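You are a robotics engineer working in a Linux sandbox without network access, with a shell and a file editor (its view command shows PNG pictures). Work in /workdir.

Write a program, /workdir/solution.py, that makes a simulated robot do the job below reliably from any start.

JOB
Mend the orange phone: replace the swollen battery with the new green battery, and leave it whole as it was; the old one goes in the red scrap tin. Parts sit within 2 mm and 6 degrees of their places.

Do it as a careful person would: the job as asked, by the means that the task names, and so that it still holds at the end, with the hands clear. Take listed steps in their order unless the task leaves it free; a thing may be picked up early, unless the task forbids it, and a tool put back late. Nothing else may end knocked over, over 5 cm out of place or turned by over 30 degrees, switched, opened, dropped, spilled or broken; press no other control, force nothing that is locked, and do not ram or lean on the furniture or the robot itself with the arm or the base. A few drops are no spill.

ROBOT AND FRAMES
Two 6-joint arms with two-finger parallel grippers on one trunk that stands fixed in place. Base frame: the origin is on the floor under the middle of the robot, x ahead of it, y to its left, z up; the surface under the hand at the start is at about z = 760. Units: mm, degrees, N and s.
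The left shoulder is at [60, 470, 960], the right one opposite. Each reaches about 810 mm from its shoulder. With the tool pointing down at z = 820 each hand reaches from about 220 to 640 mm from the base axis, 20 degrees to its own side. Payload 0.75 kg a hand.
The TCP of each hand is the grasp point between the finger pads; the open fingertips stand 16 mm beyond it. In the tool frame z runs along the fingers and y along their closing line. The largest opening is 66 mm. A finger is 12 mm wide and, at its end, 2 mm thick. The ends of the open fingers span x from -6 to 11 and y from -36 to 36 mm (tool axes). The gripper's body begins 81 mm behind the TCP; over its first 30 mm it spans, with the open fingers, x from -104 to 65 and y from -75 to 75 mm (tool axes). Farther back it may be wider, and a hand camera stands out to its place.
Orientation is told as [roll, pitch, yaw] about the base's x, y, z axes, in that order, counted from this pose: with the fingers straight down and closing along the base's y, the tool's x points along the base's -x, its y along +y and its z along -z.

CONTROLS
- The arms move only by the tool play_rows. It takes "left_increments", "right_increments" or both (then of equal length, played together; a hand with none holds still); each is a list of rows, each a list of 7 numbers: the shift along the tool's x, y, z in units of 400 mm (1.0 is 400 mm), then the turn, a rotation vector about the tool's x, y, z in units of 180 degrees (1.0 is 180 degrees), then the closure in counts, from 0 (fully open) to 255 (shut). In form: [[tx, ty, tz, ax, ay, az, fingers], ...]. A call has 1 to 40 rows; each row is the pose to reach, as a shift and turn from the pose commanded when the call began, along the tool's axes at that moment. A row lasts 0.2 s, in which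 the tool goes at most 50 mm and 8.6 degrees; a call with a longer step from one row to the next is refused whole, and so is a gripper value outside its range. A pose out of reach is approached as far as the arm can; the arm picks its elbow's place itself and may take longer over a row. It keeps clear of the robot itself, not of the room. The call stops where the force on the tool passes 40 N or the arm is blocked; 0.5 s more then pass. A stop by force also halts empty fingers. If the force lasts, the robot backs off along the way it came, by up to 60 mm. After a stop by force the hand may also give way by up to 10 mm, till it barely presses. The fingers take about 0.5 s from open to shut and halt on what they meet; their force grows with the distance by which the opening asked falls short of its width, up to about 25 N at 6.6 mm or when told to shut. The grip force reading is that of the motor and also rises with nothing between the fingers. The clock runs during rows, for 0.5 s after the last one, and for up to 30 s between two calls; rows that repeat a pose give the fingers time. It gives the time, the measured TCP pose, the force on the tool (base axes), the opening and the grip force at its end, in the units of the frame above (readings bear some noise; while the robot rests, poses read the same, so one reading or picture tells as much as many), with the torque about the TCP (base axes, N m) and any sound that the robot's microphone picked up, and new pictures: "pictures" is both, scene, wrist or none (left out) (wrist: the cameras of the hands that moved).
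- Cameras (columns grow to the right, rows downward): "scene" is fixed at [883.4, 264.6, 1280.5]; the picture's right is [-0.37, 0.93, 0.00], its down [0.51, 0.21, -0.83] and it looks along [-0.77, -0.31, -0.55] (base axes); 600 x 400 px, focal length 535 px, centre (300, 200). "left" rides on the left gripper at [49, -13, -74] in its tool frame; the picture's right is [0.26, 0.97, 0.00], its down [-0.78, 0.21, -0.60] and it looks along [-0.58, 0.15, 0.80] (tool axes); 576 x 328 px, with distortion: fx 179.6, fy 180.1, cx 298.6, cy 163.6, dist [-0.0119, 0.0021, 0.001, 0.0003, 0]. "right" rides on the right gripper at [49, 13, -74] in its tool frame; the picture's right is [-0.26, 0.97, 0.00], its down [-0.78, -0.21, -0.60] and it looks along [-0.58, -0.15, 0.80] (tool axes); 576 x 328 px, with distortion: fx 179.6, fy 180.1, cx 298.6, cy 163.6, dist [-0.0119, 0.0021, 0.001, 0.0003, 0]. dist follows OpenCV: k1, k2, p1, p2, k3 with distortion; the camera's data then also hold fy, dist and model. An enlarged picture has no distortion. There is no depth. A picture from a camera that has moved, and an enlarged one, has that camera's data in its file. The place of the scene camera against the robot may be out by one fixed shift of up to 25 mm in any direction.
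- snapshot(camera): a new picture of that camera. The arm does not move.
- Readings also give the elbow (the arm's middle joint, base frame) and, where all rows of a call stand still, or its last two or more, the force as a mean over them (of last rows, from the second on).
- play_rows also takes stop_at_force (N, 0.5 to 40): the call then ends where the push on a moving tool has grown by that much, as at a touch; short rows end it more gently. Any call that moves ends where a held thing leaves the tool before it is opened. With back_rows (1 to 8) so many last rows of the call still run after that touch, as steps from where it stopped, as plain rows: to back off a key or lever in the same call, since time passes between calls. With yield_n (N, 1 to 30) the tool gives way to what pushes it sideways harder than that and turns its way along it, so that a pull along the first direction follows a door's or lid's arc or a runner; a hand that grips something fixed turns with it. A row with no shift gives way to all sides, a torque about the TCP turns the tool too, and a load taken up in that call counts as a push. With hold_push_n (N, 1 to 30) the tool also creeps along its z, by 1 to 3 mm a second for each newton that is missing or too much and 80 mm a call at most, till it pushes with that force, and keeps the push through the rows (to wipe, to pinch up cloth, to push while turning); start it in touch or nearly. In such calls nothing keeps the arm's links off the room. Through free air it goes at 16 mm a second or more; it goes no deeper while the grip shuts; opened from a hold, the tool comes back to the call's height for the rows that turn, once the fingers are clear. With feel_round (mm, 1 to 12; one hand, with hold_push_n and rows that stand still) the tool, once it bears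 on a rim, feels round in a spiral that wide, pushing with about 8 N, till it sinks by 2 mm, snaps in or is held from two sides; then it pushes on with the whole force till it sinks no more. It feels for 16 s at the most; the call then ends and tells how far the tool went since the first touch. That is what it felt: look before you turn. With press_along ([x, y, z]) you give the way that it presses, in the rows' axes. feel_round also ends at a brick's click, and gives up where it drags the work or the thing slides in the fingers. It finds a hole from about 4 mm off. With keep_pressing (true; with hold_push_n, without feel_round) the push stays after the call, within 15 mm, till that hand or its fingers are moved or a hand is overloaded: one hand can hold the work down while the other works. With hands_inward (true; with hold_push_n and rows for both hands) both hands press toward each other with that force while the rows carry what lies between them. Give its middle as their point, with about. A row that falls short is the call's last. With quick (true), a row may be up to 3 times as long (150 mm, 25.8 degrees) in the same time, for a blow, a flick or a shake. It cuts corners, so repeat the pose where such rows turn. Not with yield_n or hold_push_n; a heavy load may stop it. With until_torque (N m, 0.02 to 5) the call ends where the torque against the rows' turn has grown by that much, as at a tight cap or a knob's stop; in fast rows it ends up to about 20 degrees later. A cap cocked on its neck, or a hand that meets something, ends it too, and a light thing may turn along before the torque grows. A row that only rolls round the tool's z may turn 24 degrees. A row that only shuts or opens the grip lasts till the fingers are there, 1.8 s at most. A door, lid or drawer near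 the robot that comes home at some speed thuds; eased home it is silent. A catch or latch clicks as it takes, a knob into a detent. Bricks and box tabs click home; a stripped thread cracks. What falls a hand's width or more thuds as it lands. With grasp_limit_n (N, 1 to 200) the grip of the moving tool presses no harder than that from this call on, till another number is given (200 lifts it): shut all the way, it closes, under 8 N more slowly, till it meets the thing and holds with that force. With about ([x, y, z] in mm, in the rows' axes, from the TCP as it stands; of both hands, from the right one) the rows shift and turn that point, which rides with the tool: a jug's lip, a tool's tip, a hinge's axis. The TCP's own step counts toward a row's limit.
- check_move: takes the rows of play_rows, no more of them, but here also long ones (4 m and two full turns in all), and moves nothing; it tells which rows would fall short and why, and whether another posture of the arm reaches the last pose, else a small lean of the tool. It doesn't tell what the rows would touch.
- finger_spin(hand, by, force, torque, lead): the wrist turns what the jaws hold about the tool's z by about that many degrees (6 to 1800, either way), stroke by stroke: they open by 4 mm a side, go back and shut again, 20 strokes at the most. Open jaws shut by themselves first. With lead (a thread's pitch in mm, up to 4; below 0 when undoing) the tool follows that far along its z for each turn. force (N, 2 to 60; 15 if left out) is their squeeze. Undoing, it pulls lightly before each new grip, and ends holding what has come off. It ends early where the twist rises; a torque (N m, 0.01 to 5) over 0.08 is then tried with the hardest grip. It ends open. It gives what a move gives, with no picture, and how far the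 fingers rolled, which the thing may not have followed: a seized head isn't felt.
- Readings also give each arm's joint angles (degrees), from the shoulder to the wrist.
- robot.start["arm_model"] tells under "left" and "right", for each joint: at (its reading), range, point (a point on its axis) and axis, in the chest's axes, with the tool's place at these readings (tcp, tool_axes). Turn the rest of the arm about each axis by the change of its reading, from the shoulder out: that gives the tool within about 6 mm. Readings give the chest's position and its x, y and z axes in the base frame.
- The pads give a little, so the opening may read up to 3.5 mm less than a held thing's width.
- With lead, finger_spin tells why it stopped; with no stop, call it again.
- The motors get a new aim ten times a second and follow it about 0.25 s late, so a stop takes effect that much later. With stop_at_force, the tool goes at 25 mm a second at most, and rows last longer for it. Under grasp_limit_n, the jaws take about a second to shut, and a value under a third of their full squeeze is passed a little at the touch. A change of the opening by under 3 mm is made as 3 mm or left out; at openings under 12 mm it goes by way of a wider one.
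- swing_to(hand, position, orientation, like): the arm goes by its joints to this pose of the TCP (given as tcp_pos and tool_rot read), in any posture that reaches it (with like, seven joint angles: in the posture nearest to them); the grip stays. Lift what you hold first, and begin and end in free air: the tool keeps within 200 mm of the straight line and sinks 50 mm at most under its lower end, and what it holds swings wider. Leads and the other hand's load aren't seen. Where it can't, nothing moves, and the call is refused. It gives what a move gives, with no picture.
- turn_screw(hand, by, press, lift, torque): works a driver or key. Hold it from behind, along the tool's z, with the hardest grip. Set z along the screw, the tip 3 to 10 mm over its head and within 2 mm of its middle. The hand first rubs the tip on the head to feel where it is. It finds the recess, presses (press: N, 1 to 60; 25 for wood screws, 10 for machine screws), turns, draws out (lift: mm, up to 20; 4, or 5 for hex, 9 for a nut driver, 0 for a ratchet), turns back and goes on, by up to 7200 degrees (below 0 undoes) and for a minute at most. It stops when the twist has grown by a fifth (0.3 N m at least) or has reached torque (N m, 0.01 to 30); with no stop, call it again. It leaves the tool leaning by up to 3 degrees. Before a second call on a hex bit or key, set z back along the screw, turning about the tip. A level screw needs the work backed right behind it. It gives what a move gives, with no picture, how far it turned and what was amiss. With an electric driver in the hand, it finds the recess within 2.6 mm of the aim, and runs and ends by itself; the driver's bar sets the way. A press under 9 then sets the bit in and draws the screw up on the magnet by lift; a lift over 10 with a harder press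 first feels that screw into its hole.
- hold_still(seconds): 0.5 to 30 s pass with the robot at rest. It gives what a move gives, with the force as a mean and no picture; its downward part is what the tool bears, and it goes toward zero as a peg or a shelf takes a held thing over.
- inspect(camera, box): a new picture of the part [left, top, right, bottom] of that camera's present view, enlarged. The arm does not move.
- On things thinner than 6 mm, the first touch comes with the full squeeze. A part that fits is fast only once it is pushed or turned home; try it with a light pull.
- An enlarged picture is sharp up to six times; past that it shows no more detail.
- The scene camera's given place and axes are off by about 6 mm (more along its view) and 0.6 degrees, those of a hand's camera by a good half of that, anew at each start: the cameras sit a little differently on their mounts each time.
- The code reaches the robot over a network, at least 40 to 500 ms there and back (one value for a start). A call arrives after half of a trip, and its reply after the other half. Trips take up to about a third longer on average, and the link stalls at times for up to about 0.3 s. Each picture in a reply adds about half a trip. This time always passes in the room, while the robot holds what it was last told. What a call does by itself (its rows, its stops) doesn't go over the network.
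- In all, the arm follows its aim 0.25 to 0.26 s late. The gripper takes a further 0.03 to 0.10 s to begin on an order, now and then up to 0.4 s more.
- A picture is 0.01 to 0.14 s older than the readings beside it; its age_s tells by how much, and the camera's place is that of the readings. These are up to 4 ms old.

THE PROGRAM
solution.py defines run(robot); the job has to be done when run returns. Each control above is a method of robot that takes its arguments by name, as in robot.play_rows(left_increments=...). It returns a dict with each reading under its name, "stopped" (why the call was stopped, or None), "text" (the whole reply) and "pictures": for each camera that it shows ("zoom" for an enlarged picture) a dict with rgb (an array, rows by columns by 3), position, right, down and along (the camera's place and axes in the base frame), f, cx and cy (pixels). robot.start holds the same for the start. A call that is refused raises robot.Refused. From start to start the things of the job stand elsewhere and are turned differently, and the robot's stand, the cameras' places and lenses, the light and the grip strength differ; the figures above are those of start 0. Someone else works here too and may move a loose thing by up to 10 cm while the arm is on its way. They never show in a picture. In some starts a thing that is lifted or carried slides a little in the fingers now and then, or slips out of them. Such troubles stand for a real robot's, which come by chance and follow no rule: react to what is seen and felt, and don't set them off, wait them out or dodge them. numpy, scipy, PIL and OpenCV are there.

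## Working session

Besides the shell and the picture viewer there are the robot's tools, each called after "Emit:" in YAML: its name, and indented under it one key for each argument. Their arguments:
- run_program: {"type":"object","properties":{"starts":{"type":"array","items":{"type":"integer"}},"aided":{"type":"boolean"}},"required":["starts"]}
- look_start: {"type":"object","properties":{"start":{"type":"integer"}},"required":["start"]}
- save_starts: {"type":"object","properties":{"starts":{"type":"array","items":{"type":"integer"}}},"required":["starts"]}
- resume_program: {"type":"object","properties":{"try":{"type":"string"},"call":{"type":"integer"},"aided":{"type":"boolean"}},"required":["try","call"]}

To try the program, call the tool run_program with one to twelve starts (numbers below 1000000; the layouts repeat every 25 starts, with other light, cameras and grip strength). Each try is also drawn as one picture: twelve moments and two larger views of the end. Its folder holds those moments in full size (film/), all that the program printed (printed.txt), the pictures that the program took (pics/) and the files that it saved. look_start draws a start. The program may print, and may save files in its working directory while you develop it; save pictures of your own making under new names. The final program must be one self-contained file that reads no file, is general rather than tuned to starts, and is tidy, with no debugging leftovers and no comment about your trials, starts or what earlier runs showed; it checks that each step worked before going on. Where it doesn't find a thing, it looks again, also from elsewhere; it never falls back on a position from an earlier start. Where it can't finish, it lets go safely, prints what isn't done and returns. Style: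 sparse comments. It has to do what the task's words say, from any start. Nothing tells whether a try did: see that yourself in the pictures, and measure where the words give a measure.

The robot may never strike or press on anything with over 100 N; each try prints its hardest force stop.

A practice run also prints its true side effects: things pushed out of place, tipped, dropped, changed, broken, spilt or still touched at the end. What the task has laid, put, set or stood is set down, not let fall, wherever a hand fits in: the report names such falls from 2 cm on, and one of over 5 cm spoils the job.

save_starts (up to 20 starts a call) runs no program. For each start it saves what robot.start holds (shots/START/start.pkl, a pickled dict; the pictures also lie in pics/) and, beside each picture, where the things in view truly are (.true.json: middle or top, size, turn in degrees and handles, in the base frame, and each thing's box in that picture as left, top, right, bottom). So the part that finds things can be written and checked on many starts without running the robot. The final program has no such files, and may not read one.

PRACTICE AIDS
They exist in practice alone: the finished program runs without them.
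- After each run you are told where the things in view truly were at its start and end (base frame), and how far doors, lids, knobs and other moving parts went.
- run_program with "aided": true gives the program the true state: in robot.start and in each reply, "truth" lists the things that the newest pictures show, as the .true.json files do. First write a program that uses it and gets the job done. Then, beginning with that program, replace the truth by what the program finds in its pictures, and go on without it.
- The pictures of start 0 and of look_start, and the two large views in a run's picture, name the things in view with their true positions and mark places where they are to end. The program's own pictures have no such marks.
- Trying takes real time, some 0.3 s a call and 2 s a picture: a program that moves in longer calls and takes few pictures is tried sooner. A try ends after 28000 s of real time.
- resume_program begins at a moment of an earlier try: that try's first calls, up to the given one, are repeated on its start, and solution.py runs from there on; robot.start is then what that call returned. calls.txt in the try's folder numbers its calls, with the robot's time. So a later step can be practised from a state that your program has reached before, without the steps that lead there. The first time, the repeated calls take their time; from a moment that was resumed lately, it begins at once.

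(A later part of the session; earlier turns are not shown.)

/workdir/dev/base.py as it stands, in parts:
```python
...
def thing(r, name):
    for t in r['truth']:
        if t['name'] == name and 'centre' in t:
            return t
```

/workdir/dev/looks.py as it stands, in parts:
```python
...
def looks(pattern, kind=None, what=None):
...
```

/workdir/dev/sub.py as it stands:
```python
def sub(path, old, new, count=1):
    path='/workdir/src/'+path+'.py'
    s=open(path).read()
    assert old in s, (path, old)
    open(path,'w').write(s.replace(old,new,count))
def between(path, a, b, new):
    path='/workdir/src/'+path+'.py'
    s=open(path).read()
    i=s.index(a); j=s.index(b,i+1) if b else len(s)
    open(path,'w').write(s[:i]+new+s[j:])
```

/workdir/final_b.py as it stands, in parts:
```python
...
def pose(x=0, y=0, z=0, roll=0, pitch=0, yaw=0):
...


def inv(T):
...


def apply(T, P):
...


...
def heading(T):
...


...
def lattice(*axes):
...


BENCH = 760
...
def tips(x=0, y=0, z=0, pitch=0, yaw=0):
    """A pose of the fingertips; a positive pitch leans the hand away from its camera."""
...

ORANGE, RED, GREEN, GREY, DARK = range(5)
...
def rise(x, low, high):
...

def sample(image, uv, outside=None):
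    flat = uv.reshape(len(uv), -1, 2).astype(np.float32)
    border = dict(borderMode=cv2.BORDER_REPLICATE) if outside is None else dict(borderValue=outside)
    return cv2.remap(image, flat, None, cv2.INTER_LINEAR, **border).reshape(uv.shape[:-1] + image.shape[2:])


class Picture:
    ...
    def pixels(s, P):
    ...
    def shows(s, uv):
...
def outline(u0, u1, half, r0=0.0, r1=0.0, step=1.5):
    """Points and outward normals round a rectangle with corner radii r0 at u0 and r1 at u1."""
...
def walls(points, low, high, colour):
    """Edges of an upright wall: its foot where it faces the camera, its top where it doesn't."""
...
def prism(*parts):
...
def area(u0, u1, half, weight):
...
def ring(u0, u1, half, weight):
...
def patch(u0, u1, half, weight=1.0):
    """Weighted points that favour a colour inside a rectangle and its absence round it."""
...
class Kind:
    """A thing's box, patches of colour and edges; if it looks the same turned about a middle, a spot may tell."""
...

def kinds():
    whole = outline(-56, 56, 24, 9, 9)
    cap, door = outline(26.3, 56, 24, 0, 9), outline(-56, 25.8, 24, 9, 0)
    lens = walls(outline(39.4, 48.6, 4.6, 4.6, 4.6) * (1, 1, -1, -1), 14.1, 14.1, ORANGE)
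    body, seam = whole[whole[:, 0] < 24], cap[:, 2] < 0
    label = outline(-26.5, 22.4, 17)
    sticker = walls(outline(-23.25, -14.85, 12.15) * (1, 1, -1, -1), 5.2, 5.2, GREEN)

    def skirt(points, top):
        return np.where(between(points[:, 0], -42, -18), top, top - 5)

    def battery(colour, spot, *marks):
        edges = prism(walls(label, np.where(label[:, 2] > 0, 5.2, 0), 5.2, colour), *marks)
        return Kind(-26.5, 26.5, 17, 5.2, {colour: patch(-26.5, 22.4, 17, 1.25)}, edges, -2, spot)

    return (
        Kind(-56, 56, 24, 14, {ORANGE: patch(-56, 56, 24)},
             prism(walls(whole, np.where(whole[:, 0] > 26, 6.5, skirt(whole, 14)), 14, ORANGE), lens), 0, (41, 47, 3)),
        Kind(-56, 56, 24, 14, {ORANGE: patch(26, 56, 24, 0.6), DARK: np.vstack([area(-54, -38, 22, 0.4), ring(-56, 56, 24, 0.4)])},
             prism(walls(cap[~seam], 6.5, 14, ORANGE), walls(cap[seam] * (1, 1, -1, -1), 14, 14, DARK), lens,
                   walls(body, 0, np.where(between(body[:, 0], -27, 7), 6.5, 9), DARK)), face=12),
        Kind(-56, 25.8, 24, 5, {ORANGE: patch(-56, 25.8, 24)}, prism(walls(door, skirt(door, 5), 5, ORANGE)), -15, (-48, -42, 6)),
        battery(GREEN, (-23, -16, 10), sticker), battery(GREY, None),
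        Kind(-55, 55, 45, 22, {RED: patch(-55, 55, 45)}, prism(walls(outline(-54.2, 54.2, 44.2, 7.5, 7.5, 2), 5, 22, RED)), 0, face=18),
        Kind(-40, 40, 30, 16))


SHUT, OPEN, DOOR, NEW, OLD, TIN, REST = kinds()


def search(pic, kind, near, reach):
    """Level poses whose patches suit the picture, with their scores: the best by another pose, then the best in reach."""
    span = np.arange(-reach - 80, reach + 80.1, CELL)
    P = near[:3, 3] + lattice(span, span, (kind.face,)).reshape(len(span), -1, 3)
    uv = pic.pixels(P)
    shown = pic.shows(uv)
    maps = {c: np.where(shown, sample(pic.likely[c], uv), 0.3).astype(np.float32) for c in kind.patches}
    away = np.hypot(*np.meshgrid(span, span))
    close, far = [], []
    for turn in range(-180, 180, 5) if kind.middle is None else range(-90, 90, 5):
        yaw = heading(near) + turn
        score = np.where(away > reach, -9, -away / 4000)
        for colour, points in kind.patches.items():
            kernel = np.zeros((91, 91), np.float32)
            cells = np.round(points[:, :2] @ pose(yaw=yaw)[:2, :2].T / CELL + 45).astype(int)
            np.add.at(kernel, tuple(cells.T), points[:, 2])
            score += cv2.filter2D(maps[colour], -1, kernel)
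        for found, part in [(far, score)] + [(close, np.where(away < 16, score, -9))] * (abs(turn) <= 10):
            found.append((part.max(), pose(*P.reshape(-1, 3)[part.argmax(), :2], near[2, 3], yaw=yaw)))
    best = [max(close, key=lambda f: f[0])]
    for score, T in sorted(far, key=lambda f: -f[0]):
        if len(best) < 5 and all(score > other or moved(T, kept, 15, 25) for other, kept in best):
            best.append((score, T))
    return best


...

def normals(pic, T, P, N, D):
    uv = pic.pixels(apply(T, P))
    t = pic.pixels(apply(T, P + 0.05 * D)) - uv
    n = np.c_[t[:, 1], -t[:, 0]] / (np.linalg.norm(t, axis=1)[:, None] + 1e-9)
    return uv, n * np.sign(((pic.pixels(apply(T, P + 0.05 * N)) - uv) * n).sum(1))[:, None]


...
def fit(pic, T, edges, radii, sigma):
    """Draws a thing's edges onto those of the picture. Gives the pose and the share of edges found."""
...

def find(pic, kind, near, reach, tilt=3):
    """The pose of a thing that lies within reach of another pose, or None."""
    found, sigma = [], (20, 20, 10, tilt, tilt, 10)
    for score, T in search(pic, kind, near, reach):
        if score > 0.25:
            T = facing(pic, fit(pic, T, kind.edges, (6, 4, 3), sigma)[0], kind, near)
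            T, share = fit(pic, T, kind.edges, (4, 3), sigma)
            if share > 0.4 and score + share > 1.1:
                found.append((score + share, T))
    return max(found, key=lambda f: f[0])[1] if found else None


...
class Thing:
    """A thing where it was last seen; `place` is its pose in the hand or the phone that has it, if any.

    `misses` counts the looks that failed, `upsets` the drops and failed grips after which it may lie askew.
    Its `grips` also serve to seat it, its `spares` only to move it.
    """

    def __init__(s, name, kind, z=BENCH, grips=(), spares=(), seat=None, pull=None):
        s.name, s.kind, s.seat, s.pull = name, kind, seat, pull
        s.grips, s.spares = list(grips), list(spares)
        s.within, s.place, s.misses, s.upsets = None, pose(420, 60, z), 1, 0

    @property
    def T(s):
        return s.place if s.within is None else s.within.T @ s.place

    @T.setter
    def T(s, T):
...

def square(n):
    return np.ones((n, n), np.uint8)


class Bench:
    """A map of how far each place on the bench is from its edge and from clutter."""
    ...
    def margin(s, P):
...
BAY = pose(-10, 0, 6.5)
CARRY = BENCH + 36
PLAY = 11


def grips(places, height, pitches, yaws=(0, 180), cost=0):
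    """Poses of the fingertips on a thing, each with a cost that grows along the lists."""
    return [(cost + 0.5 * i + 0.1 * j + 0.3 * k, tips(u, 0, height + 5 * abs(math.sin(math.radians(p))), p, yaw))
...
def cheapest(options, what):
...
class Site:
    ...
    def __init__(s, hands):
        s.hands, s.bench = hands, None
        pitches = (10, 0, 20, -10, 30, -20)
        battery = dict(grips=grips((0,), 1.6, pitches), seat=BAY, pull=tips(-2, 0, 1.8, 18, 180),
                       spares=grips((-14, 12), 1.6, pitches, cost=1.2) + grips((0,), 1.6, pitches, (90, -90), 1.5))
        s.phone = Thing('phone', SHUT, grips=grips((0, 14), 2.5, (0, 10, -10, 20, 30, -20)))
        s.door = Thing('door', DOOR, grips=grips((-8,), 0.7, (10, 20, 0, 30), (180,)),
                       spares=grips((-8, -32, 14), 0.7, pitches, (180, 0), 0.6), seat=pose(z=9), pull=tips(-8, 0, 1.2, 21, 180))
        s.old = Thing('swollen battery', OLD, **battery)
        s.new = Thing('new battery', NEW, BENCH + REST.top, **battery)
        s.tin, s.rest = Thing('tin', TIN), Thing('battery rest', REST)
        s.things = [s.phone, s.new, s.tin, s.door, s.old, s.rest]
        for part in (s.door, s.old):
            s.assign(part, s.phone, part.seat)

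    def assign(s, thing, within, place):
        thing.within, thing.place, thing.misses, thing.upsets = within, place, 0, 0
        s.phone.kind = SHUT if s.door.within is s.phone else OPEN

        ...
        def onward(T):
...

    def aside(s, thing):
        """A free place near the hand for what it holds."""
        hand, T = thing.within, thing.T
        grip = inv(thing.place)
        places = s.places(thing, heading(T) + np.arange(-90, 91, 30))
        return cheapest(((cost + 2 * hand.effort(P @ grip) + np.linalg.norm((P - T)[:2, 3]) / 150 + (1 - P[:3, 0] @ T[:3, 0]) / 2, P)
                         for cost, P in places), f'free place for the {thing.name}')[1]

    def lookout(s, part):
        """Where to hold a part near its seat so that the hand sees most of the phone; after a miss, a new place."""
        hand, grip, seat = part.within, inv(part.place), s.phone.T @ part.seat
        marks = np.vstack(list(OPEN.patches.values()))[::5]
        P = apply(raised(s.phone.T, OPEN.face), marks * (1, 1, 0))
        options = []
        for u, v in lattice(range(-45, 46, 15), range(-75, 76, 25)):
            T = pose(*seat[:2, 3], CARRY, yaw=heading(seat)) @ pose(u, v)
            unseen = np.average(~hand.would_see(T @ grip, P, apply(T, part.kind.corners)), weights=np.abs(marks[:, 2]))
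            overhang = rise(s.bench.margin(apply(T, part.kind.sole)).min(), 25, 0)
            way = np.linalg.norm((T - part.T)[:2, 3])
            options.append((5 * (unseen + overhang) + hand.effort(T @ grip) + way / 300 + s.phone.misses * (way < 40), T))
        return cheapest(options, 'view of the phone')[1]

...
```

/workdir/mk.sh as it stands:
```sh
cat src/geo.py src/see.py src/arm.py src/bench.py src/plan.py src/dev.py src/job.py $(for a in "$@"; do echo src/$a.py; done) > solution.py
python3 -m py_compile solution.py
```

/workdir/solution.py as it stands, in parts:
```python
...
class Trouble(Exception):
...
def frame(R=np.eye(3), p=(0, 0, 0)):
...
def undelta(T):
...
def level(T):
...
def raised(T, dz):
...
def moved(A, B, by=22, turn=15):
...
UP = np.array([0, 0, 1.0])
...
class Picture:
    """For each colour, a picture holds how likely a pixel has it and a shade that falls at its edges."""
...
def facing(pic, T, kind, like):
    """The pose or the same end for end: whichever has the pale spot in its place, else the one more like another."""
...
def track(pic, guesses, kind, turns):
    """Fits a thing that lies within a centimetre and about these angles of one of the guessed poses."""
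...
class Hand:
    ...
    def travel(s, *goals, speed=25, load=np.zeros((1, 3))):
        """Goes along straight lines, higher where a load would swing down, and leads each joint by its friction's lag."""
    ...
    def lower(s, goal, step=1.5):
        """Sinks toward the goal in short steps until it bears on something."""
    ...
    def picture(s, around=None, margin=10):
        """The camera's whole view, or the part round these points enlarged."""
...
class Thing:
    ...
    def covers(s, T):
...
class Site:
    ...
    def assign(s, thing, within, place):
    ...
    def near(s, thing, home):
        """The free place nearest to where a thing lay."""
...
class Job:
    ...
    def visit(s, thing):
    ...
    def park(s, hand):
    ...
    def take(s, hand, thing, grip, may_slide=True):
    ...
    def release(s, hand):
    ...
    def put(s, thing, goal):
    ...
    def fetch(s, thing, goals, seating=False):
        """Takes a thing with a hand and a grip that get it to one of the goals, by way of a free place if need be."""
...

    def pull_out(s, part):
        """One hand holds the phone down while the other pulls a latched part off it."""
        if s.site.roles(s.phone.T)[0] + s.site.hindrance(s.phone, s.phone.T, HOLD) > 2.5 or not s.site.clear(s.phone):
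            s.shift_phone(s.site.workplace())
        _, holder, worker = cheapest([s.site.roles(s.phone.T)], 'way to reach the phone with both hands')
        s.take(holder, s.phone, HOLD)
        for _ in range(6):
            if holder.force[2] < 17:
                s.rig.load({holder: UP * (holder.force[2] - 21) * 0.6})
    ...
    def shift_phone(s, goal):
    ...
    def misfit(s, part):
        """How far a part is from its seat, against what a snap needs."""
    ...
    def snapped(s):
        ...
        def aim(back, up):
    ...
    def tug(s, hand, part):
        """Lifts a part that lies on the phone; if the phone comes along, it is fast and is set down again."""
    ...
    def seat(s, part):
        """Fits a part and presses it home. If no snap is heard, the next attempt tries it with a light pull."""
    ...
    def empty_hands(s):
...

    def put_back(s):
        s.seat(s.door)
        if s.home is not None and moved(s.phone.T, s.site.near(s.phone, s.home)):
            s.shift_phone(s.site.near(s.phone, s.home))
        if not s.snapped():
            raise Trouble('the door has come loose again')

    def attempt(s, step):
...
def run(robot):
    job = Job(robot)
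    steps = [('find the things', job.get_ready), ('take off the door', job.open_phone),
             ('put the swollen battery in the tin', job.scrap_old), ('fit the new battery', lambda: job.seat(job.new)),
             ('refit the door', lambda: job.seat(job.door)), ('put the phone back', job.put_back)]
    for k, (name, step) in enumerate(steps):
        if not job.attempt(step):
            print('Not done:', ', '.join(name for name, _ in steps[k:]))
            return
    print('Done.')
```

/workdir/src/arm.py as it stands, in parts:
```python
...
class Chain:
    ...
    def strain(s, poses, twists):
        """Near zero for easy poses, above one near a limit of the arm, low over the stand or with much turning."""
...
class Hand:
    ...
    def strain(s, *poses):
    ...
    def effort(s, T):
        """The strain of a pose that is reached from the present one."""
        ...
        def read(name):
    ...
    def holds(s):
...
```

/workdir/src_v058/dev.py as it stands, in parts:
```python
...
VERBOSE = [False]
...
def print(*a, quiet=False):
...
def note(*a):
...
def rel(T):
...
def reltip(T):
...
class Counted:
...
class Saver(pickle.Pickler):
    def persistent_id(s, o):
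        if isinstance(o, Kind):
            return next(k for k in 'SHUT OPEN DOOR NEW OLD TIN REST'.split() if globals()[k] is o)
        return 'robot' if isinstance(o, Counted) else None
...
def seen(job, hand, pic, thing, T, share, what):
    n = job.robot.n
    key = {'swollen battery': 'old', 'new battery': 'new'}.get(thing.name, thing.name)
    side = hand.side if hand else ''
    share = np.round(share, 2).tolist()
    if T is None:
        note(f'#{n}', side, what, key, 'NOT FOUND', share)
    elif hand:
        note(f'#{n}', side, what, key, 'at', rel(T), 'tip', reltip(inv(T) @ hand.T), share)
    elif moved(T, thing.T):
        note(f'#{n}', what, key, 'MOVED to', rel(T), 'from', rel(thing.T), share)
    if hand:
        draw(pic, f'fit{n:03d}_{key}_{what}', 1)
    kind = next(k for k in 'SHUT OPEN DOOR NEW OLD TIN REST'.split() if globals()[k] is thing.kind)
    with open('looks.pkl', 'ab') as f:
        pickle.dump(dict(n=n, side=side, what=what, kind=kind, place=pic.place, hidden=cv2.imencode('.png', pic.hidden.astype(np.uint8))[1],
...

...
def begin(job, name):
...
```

```bash
cd /workdir && python3 - <<'E'
exec(open('/workdir/dev/sub.py').read())
between('see','def kinds():','def search(','''def skirt(points, top):
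    return walls(points, np.where(between(points[:, 0], -42, -18), top, top - 5), top, ORANGE)


SHELL = outline(-56, 56, 24, 9, 9)
LENS = walls(outline(39.4, 48.6, 4.6, 4.6, 4.6) * (1, 1, -1, -1), 14.1, 14.1, ORANGE)
HEAD = np.vstack([walls(SHELL[SHELL[:, 0] > 26], 6.5, 14, ORANGE), LENS])
TAIL = skirt(SHELL[SHELL[:, 0] < 26], 14)


def shut_phone(door):
    turn = door[:2, :2].T
    tail = np.c_[TAIL[:, :2] @ turn + door[:2, 3], TAIL[:, 2:4] @ turn, TAIL[:, 4:]]
    return Kind(-56, 56, 24, 14, {ORANGE: patch(-56, 56, 24)}, prism(HEAD, tail), 0, (41, 47, 3))


def open_phone():
    cap, body = outline(26.3, 56, 24, 0, 9), SHELL[SHELL[:, 0] < 24]
    patches = {ORANGE: patch(26, 56, 24, 0.6), DARK: np.vstack([area(-54, -38, 22, 0.4), ring(-56, 56, 24, 0.4)])}
    edges = prism(HEAD, walls(cap[cap[:, 2] < 0] * (1, 1, -1, -1), 14, 14, DARK),
                  walls(body, 0, np.where(between(body[:, 0], -27, 7), 6.5, 9), DARK))
    return Kind(-56, 56, 24, 14, patches, edges, face=12)


def battery(colour, spot, *marks):
    """A battery with its label up, and the same with its blank back up."""
    label = outline(-26.5, 22.4, 17)
    front = prism(walls(label, np.where(label[:, 2] > 0, 5.2, 0), 5.2, colour), *marks)
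    back = prism(walls(outline(-26.5, 26.5, 17), 0, 5.2, colour))
    return (Kind(-26.5, 26.5, 17, 5.2, {colour: patch(-26.5, 22.4, 17, 1.25)}, front, -2, spot),
            Kind(-26.5, 26.5, 17, 5.2, {colour: patch(-26.5, 26.5, 17, 1.25)}, back, 0))


STICKER = walls(outline(-23.25, -14.85, 12.15) * (1, 1, -1, -1), 5.2, 5.2, GREEN)
SHUT, OPEN = shut_phone(np.eye(4)), open_phone()
DOOR = Kind(-56, 25.8, 24, 5, {ORANGE: patch(-56, 25.8, 24)}, prism(skirt(outline(-56, 25.8, 24, 9, 0), 5)), -15, (-48, -42, 6))
NEW, NEW_BACK = battery(GREEN, (-23, -16, 10), STICKER)
OLD, OLD_BACK = battery(GREY, None)
TIN = Kind(-55, 55, 45, 22, {RED: patch(-55, 55, 45)}, prism(walls(outline(-54.2, 54.2, 44.2, 7.5, 7.5, 2), 5, 22, RED)), 0, face=18)
REST = Kind(-40, 40, 30, 16)


''')
sub('see','def normals(pic','''def printed(pic, T):
    """Whether the upper face of a battery bears print."""
    uv = pic.pixels(apply(T, lattice(np.arange(-22, 22, 0.4), np.arange(-12, 12, 0.4), (NEW.top,)).reshape(-1, 60, 3)))
    grey = cv2.blur(sample(pic.rgb, uv).sum(-1) + 30, (2, 2))
    ink = cv2.morphologyEx(grey, cv2.MORPH_CLOSE, square(9)) > 1.2 * grey
    return bool((ink & pic.shows(uv)).mean() > 0.03)


def normals(pic''')
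sub('bench','''def square(n):
    return np.ones((n, n), np.uint8)


''','')
sub('see','def sample(image','''def square(n):
    return np.ones((n, n), np.uint8)


def sample(image''')
sub('see','def find(pic','''def gauge(pic, T):
    """Fits the shut phone's cap and door each by itself. Gives its pose, the door's offset and the share of edges found."""
    offset, flat = np.eye(4), (50, 50, 0.001, 0.001, 0.001, 20)
    for radii in [(16, 10, 6, 3, 2)] + [(6, 3, 2)] * 5:
        cap, door = fit(pic, T, prism(HEAD), radii, flat)[0], fit(pic, T @ offset, prism(TAIL), radii, flat)[0]
        offset = inv(cap) @ door
        T, share = fit(pic, cap, shut_phone(offset).edges, radii, (50, 50, 50, 15, 15, 20))
    return T, offset, share


def find(pic''')
sub('bench','''    Its `grips` also serve to seat it, its `spares` only to move it.
    """

    def __init__(s, name, kind, z=BENCH, grips=(), spares=(), seat=None, pull=None):
        s.name, s.kind, s.seat, s.pull = name, kind, seat, pull
''','''    Its `grips` also serve to seat it, its `spares` only to move it. Its `kind` is its `back` while it lies upside down.
    """

    def __init__(s, name, kind, back=None, z=BENCH, grips=(), spares=(), seat=None, pull=None):
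        s.name, s.kind, s.front, s.back, s.seat, s.pull = name, kind, kind, back, seat, pull
''')
sub('plan',"        battery = dict(grips=grips((0,), 1.6, pitches), seat=BAY, pull=tips(-2, 0, 1.8, 18, 180),\n                       spares","        handling = dict(grips=grips((0,), 1.6, pitches), seat=BAY, pull=tips(-2, 0, 1.8, 18, 180),\n                        spares")
sub('plan',"OLD, **battery)","OLD, OLD_BACK, **handling)")
sub('plan',"NEW, BENCH + REST.top, **battery)","NEW, NEW_BACK, BENCH + REST.top, **handling)")
sub('plan',"(10, 20, 0, 30), (180,))","(20, 10, 30, 0), (180,))")
sub('plan',"s.phone.kind = SHUT if s.door.within","s.phone.kind = shut_phone(s.door.place) if s.door.within")
sub('plan',"PLAY = 11\n","""PLAY = 11
END_GRIP = tips(20, 0, 4, 33)
STANDING_UP = [tips(20, 0, 12 + 46 * math.sin(math.radians(a)), 33 - a) for a in (0, 30, 60, 93)]
LAYING_OVER = [tips(22 + 46 * math.cos(math.radians(a)), 0, 46 * math.sin(math.radians(a)), a / 4 - 83) for a in range(93, 166, 12)]
""")
between('plan','    def aside(s, thing):','    def lookout','''    def aside(s, thing, onward=lambda T: 0):
        """A free place near the hand for what it holds."""
        hand, T = thing.within, thing.T
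        grip = inv(thing.place)
        places = [(cost + onward(P), P) for cost, P in s.places(thing, heading(T) + np.arange(-90, 91, 30))]
        return cheapest(((cost + 2 * hand.effort(P @ grip) + np.linalg.norm((P - T)[:2, 3]) / 150 + (1 - P[:3, 0] @ T[:3, 0]) / 2, P)
                         for cost, P in places), f'free place for the {thing.name}')[1]

    def turning(s, T):
        """The cost of turning a battery over at this pose, the hand for it and the pose with the end to be gripped ahead."""
        def cost(hand, A):
            path = [A @ G for G in (END_GRIP, STANDING_UP[1], LAYING_OVER[0], LAYING_OVER[-1])]
            return 3 * hand.strain(*path) + 2 * rise(s.bench.margin(apply(A, [(140, 0, 0), (-110, 0, 0)])), 30, 0).sum()

        return min(((cost(hand, A), hand, A) for hand in s.hands for A in (T, T @ pose(yaw=180))), key=lambda way: way[0])

''')
E
sed -n 72,102p src/job.py; sed -n 275,365p src/job.py; sed -n 470,482p src/job.py
```

```text
    def look(s, hand, thing, reach=0, part=None):
        """Measures a thing from the hand; with a reach, after searching that far round where it should be."""
        T, tilt = thing.T, 1
        truing = reach and thing is s.phone and not s.site.held(hand)
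        if reach:
            pic = s.view(hand, part=part)
            for dz, tilt in ((0, 2), (10, 15), (-12, 2)):
                T = find(pic, thing.kind, raised(thing.T, dz), reach, tilt)
                if T is not None:
                    break
            seen(s, hand, pic, thing, T, pic.found, 'wide')  #DEV
        if T is not None:
            pic = s.view(hand, apply(T, thing.kind.corners), part)
            askew = thing.upsets and thing is not s.phone
            turns = (15, 15, 20) if truing or askew else (tilt, tilt, 20)
            T, share = track(pic, [T], thing.kind, turns)
            if share < (0.95 if askew else 0.8):
                leans = lattice((-14, 0, 14), (-14, 0, 14)) if askew else [(0, 0)]
                T, share = track(pic, [T] + [level(T) @ pose(0, 0, 0, *lean) for lean in leans], thing.kind, turns)
            seen(s, hand, pic, thing, T, share, 'zoom')  #DEV
            T = T if share > 0.62 else None
        if T is None:
            thing.misses += 1
            raise Trouble(f'the {thing.name} is not where it was')
        if truing and lean_of(hand.raw(T)) < 10 and abs(T[2, 3] - BENCH) < 18:
            T = hand.true_up(T)
            note(hand.side, 'skew', rel(frame(hand.skew))[3:], 'lift', hand.lift)  #DEV
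        thing.T, thing.misses = T, 0

    def approach(s, hand, thing, go, reach=130):
        """Goes to where a thing should be and looks, until it is there."""

    def misfit(s, part):
        """How far a part is from its seat, against what a snap needs."""
        off = undelta(inv(s.phone.T @ part.seat) @ part.T)
        note('misfit', off)  #DEV
        return (np.abs(off) / (1.3, 1.0, 3.0, 5, 4, 2.5)).max()

    def snapped(s):
        return s.rig.catches > 0

    def line_up(s, hand, part):
        """Sets a held part lightly on its seat, again and again until it lies true."""
        def aim(back, up):
            return s.phone.T @ pose(-back * (part is s.door), 0, up) @ part.seat @ inv(part.place)

        hand.travel(aim(4, 14), speed=10)
        hand.settle(aim(3, 9), (1.5, 1.5, 2))
        for attempt in range(5):
            s.look(hand, s.phone)
            hand.settle(aim(1.5, 4), (0.6, 0.6, 1))
            s.look(hand, s.phone)
            hand.lower(aim(0.6, -3), 1.2)
            s.look(hand, s.phone)
            if s.snapped() or s.misfit(part) < 1 + 0.2 * attempt:
                return
            hand.travel(aim(1.5, 5))
        raise Trouble(f'the {part.name} does not line up')

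    def press(s, hand, limit):
        for _ in range(14):
            if s.snapped() or hand.force[2] > limit:
                break
            s.rig.load({hand: -3 * UP})
            note('press', hand.T[:3, 3], hand.force, s.rig.catches)  #DEV

    def in_seat(s, hand, part):
        s.look(hand, s.phone, part=part)
        return s.misfit(part) < 2

    def press_from_above(s, hand, part):
        if not s.in_seat(hand, part):
            raise Trouble(f'the {part.name} is not in its seat')
        top = frame(hand.T[:3, :3], apply(part.T, (part.kind.middle - 2, 0, part.kind.top)))
        hand.jaws(0)
        hand.travel(raised(top, 10), speed=10)
        hand.settle(raised(top, 7), (2, 2, 2))
        hand.lower(raised(top, -6))
        s.press(hand, 32)
        s.rig.relax(hand)
        hand.travel(raised(hand.T, 45))
        hand.jaws(WIDE)

    def tug(s, hand, part):
        """Lifts a part that lies on the phone; if the phone comes along, it is fast and is set down again."""
        home = level(s.phone.T)
        hand.travel(raised(hand.T, 12), speed=4)
        s.phone.T = raised(s.phone.T, 6)
        s.look(hand, s.phone, 40)
        note('tug', (part.T - s.phone.T @ part.seat)[:3, 3])  #DEV
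        if np.linalg.norm((part.T - s.phone.T @ part.seat)[:3, 3]) > 6:
            return False
        s.rig.catches = 1
        s.site.assign(part, s.phone, part.seat)
        s.phone.pass_to(hand)
        s.lay(s.phone, home)
        return True

    def seat(s, part):
        """Fits a part and presses it home. If no snap is heard, the next attempt tries it with a light pull."""
        if part.within is s.phone and s.snapped():
            return
        hand = s.fetch(part, [s.phone.T @ part.seat], seating=True)
        if s.phone.covers(part.T) and s.tug(hand, part):
            return
        s.approach(hand, s.phone, lambda: s.carry(part, s.site.lookout(part)))
        s.carry(part, s.phone.T @ part.seat)
        s.rig.catches, seated = 0, False
        try:
            s.line_up(hand, part)
            s.press(hand, 26)
            s.release(hand)
            if not s.snapped():
                s.press_from_above(hand, part)
                seated = s.in_seat(hand, part)
        finally:
            if seated or s.snapped():
                s.site.assign(part, s.phone, part.seat)
        if not s.snapped():
            raise Trouble(f'the {part.name} was not heard to snap in')
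        s.look(hand, s.phone)

        s.seat(s.door)
        if s.home is not None and moved(s.phone.T, s.site.near(s.phone, s.home)):
            s.shift_phone(s.site.near(s.phone, s.home))
        if not s.snapped():
            raise Trouble('the door has come loose again')

    def attempt(s, step):
        for _ in range(ATTEMPTS):
            try:
                if s.site.bench:
                    s.survey()
                step()
                for hand in s.hands:
```

```bash
cd /workdir && python3 - <<'E'
exec(open('/workdir/dev/sub.py').read())
between('job','            askew = thing.upsets and thing is not s.phone\n','        if T is None:\n            thing.misses += 1','''            T = s.measure(pic, thing, T, 15 if truing else tilt)
            seen(s, hand, pic, thing, T, pic.share, 'zoom')  #DEV
''')
sub('job','    def look(s, hand, thing, reach=0','''    def measure(s, pic, thing, T, tilt):
        """Refines a thing's pose, or gives None. An upset part may lean or lie upside down, a refitted door sit askew."""
        upset = thing.upsets and thing is not s.phone
        turns = (15, 15, 20) if upset else (tilt, tilt, 20)
        T, share = track(pic, [T], thing.kind, turns)
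        if upset and thing.back:
            side = thing.front if printed(pic, T) else thing.back
            if side is not thing.kind:
                thing.kind, T, share = side, facing(pic, T, side, T), 0
                note('SIDE', thing.name, 'front' if side is thing.front else 'back')  #DEV
        if share < (0.95 if upset else 0.8):
            leans = lattice((-14, 0, 14), (-14, 0, 14)) if upset else [(0, 0)]
            T, share = track(pic, [T] + [level(T) @ pose(0, 0, 0, *lean) for lean in leans], thing.kind, turns)
        if share < 0.88 and thing is s.phone is s.door.within and s.snapped():
            cap, offset, better = max(gauge(pic, T), gauge(pic, T @ pose(yaw=180)), key=lambda result: result[2])
            note('GAUGE', undelta(offset), share, better)  #DEV
            if better > max(share + 0.1, 0.8):
                T, share = cap, better
                s.site.assign(s.door, s.phone, offset @ s.door.seat)
        pic.share = share  #DEV
        fit(pic, T, thing.kind.edges, (2,), (50, 50, 50, *turns))  #DEV
        return T if share > 0.62 else None

    def look(s, hand, thing, reach=0''')
sub('job','''                return
            hand.travel(aim(1.5, 5))
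''','''                return
            hand.travel(raised(hand.T, 5))
            hand.travel(aim(1.5, 5))
''')
sub('job','''    def line_up(s, hand''','''    def whole(s):
        return s.door.within is s.phone and s.snapped() and s.misfit(s.door) < 1.2

    def line_up(s, hand''')
sub('job','''        if s.phone.covers(part.T) and s.tug(hand, part):
''','''        if part.kind is part.back:
            s.turn_over(part)
            raise Trouble(f'the {part.name} lay upside down')
        if s.phone.covers(part.T) and s.tug(hand, part):
''')
sub('job','''    def pull_out(s, part):''','''    def turn_over(s, part):
        """Sets a held battery down, takes it by one end, stands it on the other and lays it over."""
        carrier = part.within
        s.put(part, s.site.aside(part, lambda T: s.site.turning(T)[0]))
        s.park(carrier)
        _, hand, part.T = cheapest([s.site.turning(level(part.T))], f'way to turn the {part.name} over')
        s.take(hand, part, END_GRIP)
        T = level(part.T)
        try:
            hand.travel(*(T @ G for G in STANDING_UP), speed=10)
            hand.picture()  #DEV
            hand.lower(T @ raised(LAYING_OVER[0], -12))
            hand.picture()  #DEV
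            foot = frame(p=(hand.T - T @ LAYING_OVER[0])[:3, 3] - 4 * UP) @ T
            hand.travel(*(foot @ G for G in LAYING_OVER), speed=5)
            note('laid over', rel(inv(T) @ foot), reltip(inv(T) @ hand.T), hand.force, hand.opening)  #DEV
            hand.picture()  #DEV
            part.kind = part.front
        finally:
            part.upsets = 1
        s.release(hand)
        s.visit(part, hand)

    def pull_out(s, part):''')
sub('job','''        s.release(hand)
        s.visit(part, hand)
''','''        s.release(hand)
''')
between('job','    def put_back(s):','    def attempt(s','''    def close_phone(s):
        if s.door.within is s.phone and s.snapped():
            s.park(s.visit(s.phone))
            if not s.whole():
                s.pull_out(s.door)
                s.empty_hands()
        s.seat(s.door)
        if not s.whole():
            raise Trouble('the door sits askew')

    def put_back(s):
        if not s.whole():
            s.close_phone()
            s.empty_hands()
        if s.home is not None and moved(s.phone.T, s.site.near(s.phone, s.home)):
            s.shift_phone(s.site.near(s.phone, s.home))
        if not s.whole():
            raise Trouble('the door no longer sits fast and true')

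''')
sub('job',"lambda: job.seat(job.door))","job.close_phone)")
sub('dev',"""        if isinstance(o, Kind):
            return next(k for k in 'SHUT OPEN DOOR NEW OLD TIN REST'.split() if globals()[k] is o)""","""        if isinstance(o, Kind):
            return next((k for k in 'OPEN DOOR NEW OLD TIN REST NEW_BACK OLD_BACK'.split() if globals()[k] is o), 'SHUT')""")
sub('dev',"kind = next(k for k in 'SHUT OPEN DOOR NEW OLD TIN REST'.split() if globals()[k] is thing.kind)","kind = next((k for k in 'OPEN DOOR NEW OLD TIN REST NEW_BACK OLD_BACK'.split() if globals()[k] is thing.kind), 'SHUT')")
E
cat > src/x12.py <<'E'


def run(robot):
    robot = Counted(robot)
    job = Job(robot)
    job.attempt(job.get_ready)
    VERBOSE[0] = False
    def flip():
        job.new.upsets = 1
        job.fetch(job.new, [job.new.T])
        print('Trouble: (test) side before', 'front' if job.new.kind is job.new.front else 'back')
        job.turn_over(job.new)
    for k in range(3):
        begin(job, f'flip n{k}')
        job.attempt(flip)
    job.new.upsets = 1
    job.park(job.visit(job.new))
    print('Done', 'front' if job.new.kind is job.new.front else 'back')
E
sh mk.sh x12 && cat > /tmp/ink.py <<'E'
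import glob,json,pickle,sys,os,time
exec(open('/workdir/solution.py').read())
import builtins; print=builtins.print
def load(f):
    d=json.load(open(f[:-4]+'.json')); d['rgb']=cv2.imread(f)[...,::-1]; return Picture(d)
def ink(pic,T):
    uv = pic.pixels(apply(T, lattice(np.arange(-22, 22, 0.4), np.arange(-12, 12, 0.4), (NEW.top,)).reshape(-1, 60, 3)))
    grey = cv2.blur(sample(pic.rgb, uv).sum(-1) + 30, (2, 2))
    ink = cv2.morphologyEx(grey, cv2.MORPH_CLOSE, square(9)) > 1.2 * grey
    return (ink & pic.shows(uv)).mean()
for f in sorted(glob.glob('/workdir/runs/059_start208/pics/2[0-5]*.png')):
    pic=load(f); o=[]
    for k in (NEW,NEW_BACK):
        T=find(pic,k,pose(393,10,763,yaw=99),130,8)
        o.append((pic.found[:1], None if T is None else round(ink(pic,T),3)))
    print(f[-14:],o)
vals={'NEW':[],'OLD':[]}
for run in sorted(glob.glob('/workdir/runs/05[5-8]*')):
    if not os.path.exists(run+'/looks.pkl'): continue
    fs=sorted(glob.glob(run+'/pics/*.png'))[3:]
    calls=[int(l.split()[0]) for l in open(run+'/calls.txt') if 'snapshot' in l or 'inspect' in l]
    if len(fs)!=len(calls): continue
    m=dict(zip(calls,fs))
    with open(run+'/looks.pkl','rb') as g:
        while True:
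            try: L=pickle.load(g)
            except EOFError: break
            if L['what']=='zoom' and L['kind'] in vals and L['share']>0.5:
                pic=load(m[L['n']]); pic.place=L['place']; pic.hidden=cv2.imdecode(L['hidden'],0).astype(np.float32)
                vals[L['kind']].append((round(ink(pic,L['T']),3),round(L['share'],2),m[L['n']][14:]))
for k,v in vals.items(): print(k,len(v),np.median([x[0] for x in v]),sorted(v)[:6])
E
python3 /tmp/ink.py
```

```text
/209_scene.png [([[1.18, 0.57]], np.float64(0.0)), ([[1.21, 1.0]], np.float64(0.0))]
/211_right.png [([[1.18, 0.48]], np.float64(0.0)), ([[1.21, 0.88]], np.float64(0.0))]
s/212_zoom.png [([[1.15, 0.51]], np.float64(0.0)), ([[1.19, 0.88]], np.float64(0.0))]
/214_scene.png [([[1.18, 0.57]], np.float64(0.0)), ([[1.21, 1.0]], np.float64(0.0))]
/216_right.png [([[1.18, 0.57]], np.float64(0.0)), ([[1.19, 1.0]], np.float64(0.0))]
s/217_zoom.png [([[1.19, 0.57]], np.float64(0.0)), ([[1.2, 1.0]], np.float64(0.0))]
/221_scene.png [([[1.18, 0.57]], np.float64(0.0)), ([[1.21, 1.0]], np.float64(0.0))]
/223_right.png [([], None), ([[0.77, 0.51]], np.float64(0.036))]
/227_right.png [([[1.24, 0.56]], np.float64(0.0)), ([[1.24, 0.99]], np.float64(0.0))]
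s/228_zoom.png [([], None), ([[1.23, 0.96]], np.float64(0.0))]
/230_scene.png [([[1.18, 0.57]], np.float64(0.0)), ([[1.21, 1.0]], np.float64(0.0))]
/232_right.png [([[1.19, 0.57]], np.float64(0.0)), ([[1.22, 1.0]], np.float64(0.0))]
s/233_zoom.png [([], None), ([[1.22, 0.59]], np.float64(0.0))]
/236_scene.png [([[1.18, 0.57]], np.float64(0.0)), ([[1.21, 1.0]], np.float64(0.0))]
s/238_left.png [([], None), ([], None)]
/241_right.png [([[1.09, 0.57]], np.float64(0.0)), ([[1.18, 0.98]], np.float64(0.0))]
s/242_zoom.png [([[1.07, 0.44]], np.float64(0.0)), ([[1.17, 0.89]], np.float64(0.0))]
/245_scene.png [([[1.18, 0.57]], np.float64(0.0)), ([[1.21, 1.0]], np.float64(0.0))]
/247_right.png [([[1.15, 0.58]], np.float64(0.0)), ([[1.12, 1.0]], np.float64(0.0))]
s/248_zoom.png [([[1.15, 0.44]], np.float64(0.0)), ([[1.13, 0.99]], np.float64(0.0))]
/252_scene.png [([[1.18, 0.57]], np.float64(0.0)), ([[1.21, 1.0]], np.float64(0.0))]
/254_right.png [([[0.79, 0.47]], np.float64(0.033)), ([[0.74, 0.48]], np.float64(0.033))]
/257_right.png [([[1.23, 0.57]], np.float64(0.0)), ([[1.22, 1.0]], np.float64(0.0))]
s/258_zoom.png [([], None), ([[1.19, 0.76]], np.float64(0.0))]
NEW 270 0.181 [(np.float64(0.057), 0.94, '056_start136/pics/278_zoom.png'), (np.float64(0.062), 0.93, '055_start136/pics/569_zoom.png'), (np.float64(0.077), 0.55, '057_start141/pics/324_zoom.png'), (np.float64(0.085), 0.92, '058_start144/pics/240_zoom.png'), (np.float64(0.088), 0.76, '057_start119/pics/309_zoom.png'), (np.float64(0.088), 0.85, '058_start142/pics/237_zoom.png')]
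OLD 343 0.202 [(np.float64(0.057), 0.72, '057_start139/pics/275_zoom.png'), (np.float64(0.058), 0.88, '058_start144/pics/233_zoom.png'), (np.float64(0.059), 0.88, '058_start143/pics/224_zoom.png'), (np.float64(0.078), 1.0, '055_start136/pics/520_zoom.png'), (np.float64(0.082), 0.9, '055_start131/pics/409_zoom.png'), (np.float64(0.088), 0.85, '055_start136/pics/228_zoom.png')]
```

Emit:
run_program:
  starts: [146,158]
  aided: true

```text
start 146: the program crashed; ended at 311 s after 250 calls; force stops 0; side effects: none; picture: runs/068_start146/film.png
truly, at the start (base frame, mm): orange phone middle [339.0, 81.0, 767.0], turned -77.0 degrees; new green battery middle [319.0, -72.0, 779.0], turned -94.0 degrees; orange battery door middle [324.0, 78.0, 772.0], turned -77.0 degrees; red scrap tin top [461.0, 185.0, 764.0], turned -89.0 degrees; battery rest middle [319.0, -72.0, 768.0], turned -94.0 degrees; red scrap tin middle [461.0, 185.0, 771.0], turned -89.0 degrees; flat screwdriver middle [612.0, -74.0, 765.0], turned 4.0 degrees; star screwdriver middle [612.0, -102.0, 765.0], turned 1.0 degrees; cross-head screwdriver middle [612.0, -130.0, 765.0], turned -2.0 degrees; scrap circuit board middle [607.0, 267.0, 765.0], turned -87.0 degrees; scrap tray middle [610.0, 210.0, 775.0], turned -87.0 degrees; scrap circuit board middle [610.0, 211.0, 765.0], turned -87.0 degrees; plastic pry tool middle [610.0, -35.0, 762.0], turned 2.0 degrees; scrap circuit board middle [613.0, 155.0, 765.0], turned -87.0 degrees; cleaning brush middle [620.0, -195.0, 768.0], turned 0.0 degrees
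truly, at the end (base frame, mm): 
truly, parts that move: kitchen scale tare button slides from 0 (shut) to 2 (open) mm: -0 at the start, -0 to -0 on the way, -0 at the end
Trouble: (test) side before front
Trouble: (test) side before back
Trouble: the new battery lies elsewhere
Trouble: (test) side before front
Traceback (most recent call last):
  File "solution.py", line 1712, in run
    job.park(job.visit(job.new))
             ~~~~~~~~~^^^^^^^^^
  File "solution.py", line 1270, in visit
    s.approach(hand, thing, lambda: s.fly(hand, raised(level(thing.T) @ grip, LOOK + 15)))
    ~~~~~~~~~~^^^^^^^^^^^^^^^^^^^^^^^^^^^^^^^^^^^^^^^^^^^^^^^^^^^^^^^^^^^^^^^^^^^^^^^^^^^^
  File "solution.py", line 1256, in approach
    go()
    ~~^^
  File "solution.py", line 1270, in <lambda>
    s.approach(hand, thing, lambda: s.fly(hand, raised(level(thing.T) @ grip, LOOK + 15)))
                                    ~~~~~^^^^^^^^^^^^^^^^^^^^^^^^^^^^^^^^^^^^^^^^^^^^^^^^
  File "solution.py", line 1277, in fly
    hand.travel(*way, goal)
    ~~~~~~~~~~~^^^^^^^^^^^^
  File "solution.py", line 623, in travel
    raise Trouble(f'the {s.side} hand cannot reach there')
<run_path>.Trouble: the left hand cannot reach there

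start 158: the program ran to its end; ended at 2298 s after 1398 calls; force stops 0; side effects: none; picture: runs/068_start158/film.png
truly, at the start (base frame, mm): orange phone middle [361.0, 53.0, 767.0], turned -81.0 degrees; new green battery middle [440.0, -50.0, 779.0], turned -65.0 degrees; orange battery door middle [346.0, 50.0, 772.0], turned -81.0 degrees; red scrap tin top [385.0, 192.0, 764.0], turned -94.0 degrees; battery rest middle [440.0, -50.0, 768.0], turned -65.0 degrees; flat screwdriver middle [612.0, -74.0, 765.0], turned 4.0 degrees; star screwdriver middle [612.0, -102.0, 765.0], turned 1.0 degrees; red scrap tin middle [385.0, 192.0, 771.0], turned -94.0 degrees; cross-head screwdriver middle [612.0, -130.0, 765.0], turned -2.0 degrees; plastic pry tool middle [610.0, -35.0, 762.0], turned 2.0 degrees; cleaning brush middle [620.0, -195.0, 768.0], turned 0.0 degrees; small steel dish middle [650.0, -275.0, 774.0], turned -90.0 degrees; scrap circuit board middle [613.0, 155.0, 765.0], turned -87.0 degrees; scrap tray middle [610.0, 210.0, 775.0], turned -87.0 degrees; scrap circuit board middle [610.0, 211.0, 765.0], turned -87.0 degrees
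truly, at the end (base frame, mm): orange phone middle [361.0, 53.0, 767.0], turned -81.0 degrees; new green battery middle [342.0, -149.0, 763.0], turned 28.0 degrees; orange battery door middle [346.0, 50.0, 772.0], turned -81.0 degrees; red scrap tin top [385.0, 192.0, 764.0], turned -94.0 degrees; red scrap tin middle [385.0, 192.0, 771.0], turned -94.0 degrees; battery rest middle [440.0, -50.0, 768.0], turned -65.0 degrees; scrap circuit board middle [607.0, 267.0, 765.0], turned -87.0 degrees; cleaning brush middle [620.0, -195.0, 768.0], turned 0.0 degrees; scrap tray middle [610.0, 210.0, 775.0], turned -87.0 degrees; scrap circuit board middle [610.0, 211.0, 765.0], turned -87.0 degrees; cross-head screwdriver middle [612.0, -130.0, 765.0], turned -2.0 degrees; black test lead plug middle [595.0, -474.0, 797.0], turned -90.0 degrees; star screwdriver middle [612.0, -102.0, 765.0], turned 1.0 degrees; scrap circuit board middle [613.0, 155.0, 765.0], turned -87.0 degrees; small steel dish middle [650.0, -275.0, 774.0], turned -90.0 degrees; flat screwdriver middle [612.0, -74.0, 765.0], turned 4.0 degrees
truly, parts that move: multimeter dial turns from 0 (shut) to 100 (open) degrees: 0 at the start, 0 to 0 on the way, 0 at the end
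t
Trouble: the new battery lies elsewhere
Trouble: (test) side before front
Trouble: the new battery lies elsewhere
Trouble: (test) side before front
Trouble: the new battery lies elsewhere
Trouble: (test) side before front
Trouble: the new battery lies elsewhere
Trouble: (test) side before front
Trouble: the new battery lies elsewhere
Trouble: (test) side before front
Trouble: the new battery lies elsewhere
Trouble: (test) side before front
Trouble: the new battery lies elsewhere
Trouble: (test) side before front
Trouble: the new battery lies elsewhere
Trouble: (test) side before front
Trouble: the new battery lies elsewhere
Trouble: (test) side before front
Trouble: the new battery lies elsewhere
Trouble: (test) side before front
Trouble: the new battery lies elsewhere
Trouble: (test) side before front
Trouble: the new battery lies elsewhere
Trouble: (test) side before front
Trouble: the new battery lies elsewhere
Trouble: (test) side before front
Trouble: the new battery lies elsewhere
Trouble: (test) side before front
Trouble: the new battery lies elsewhere
Trouble: (test) side before front
Trouble: the new battery is not where it was
Trouble: (test) side before front
Trouble: the new battery lies elsewhere
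Trouble: (test) side before front
Trouble: the new battery lies elsewhere
Trouble: (test) side before front
Trouble: the new battery lies elsewhere
Trouble: (test) side before front
Trouble: the new battery lies elsewhere
Trouble: (test) side before front
Trouble: the new battery lies elsewhere
Trouble: (test) side before front
Trouble: the new battery lies elsewhere
Trouble: (test) side before front
Trouble: the new battery lies elsewhere
Trouble: (test) side before front
Trouble: the new battery lies elsewhere
Trouble: (test) side before front
Trouble: the new battery lies elsewhere
Trouble: (test) side before front
Trouble: the new battery lies elsewhere
Trouble: (test) side before front
Trouble: the new battery lies elsewhere
Trouble: (test) side before front
Trouble: the new battery lies elsewhere
Trouble: (test) side before front
Trouble: the new battery lies elsewhere
Trouble: (test) side before front
Trouble: the new battery lies elsewhere
Trouble: (test) side before front
Trouble: the new battery lies elsewhere
Trouble: (test) side before front
Trouble: the new battery lies elsewhere
Trouble: (test) side before front
Trouble: the new battery lies elsewhere
Trouble: (test) side before front
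Trouble: the new battery lies elsewhere
Done front
```

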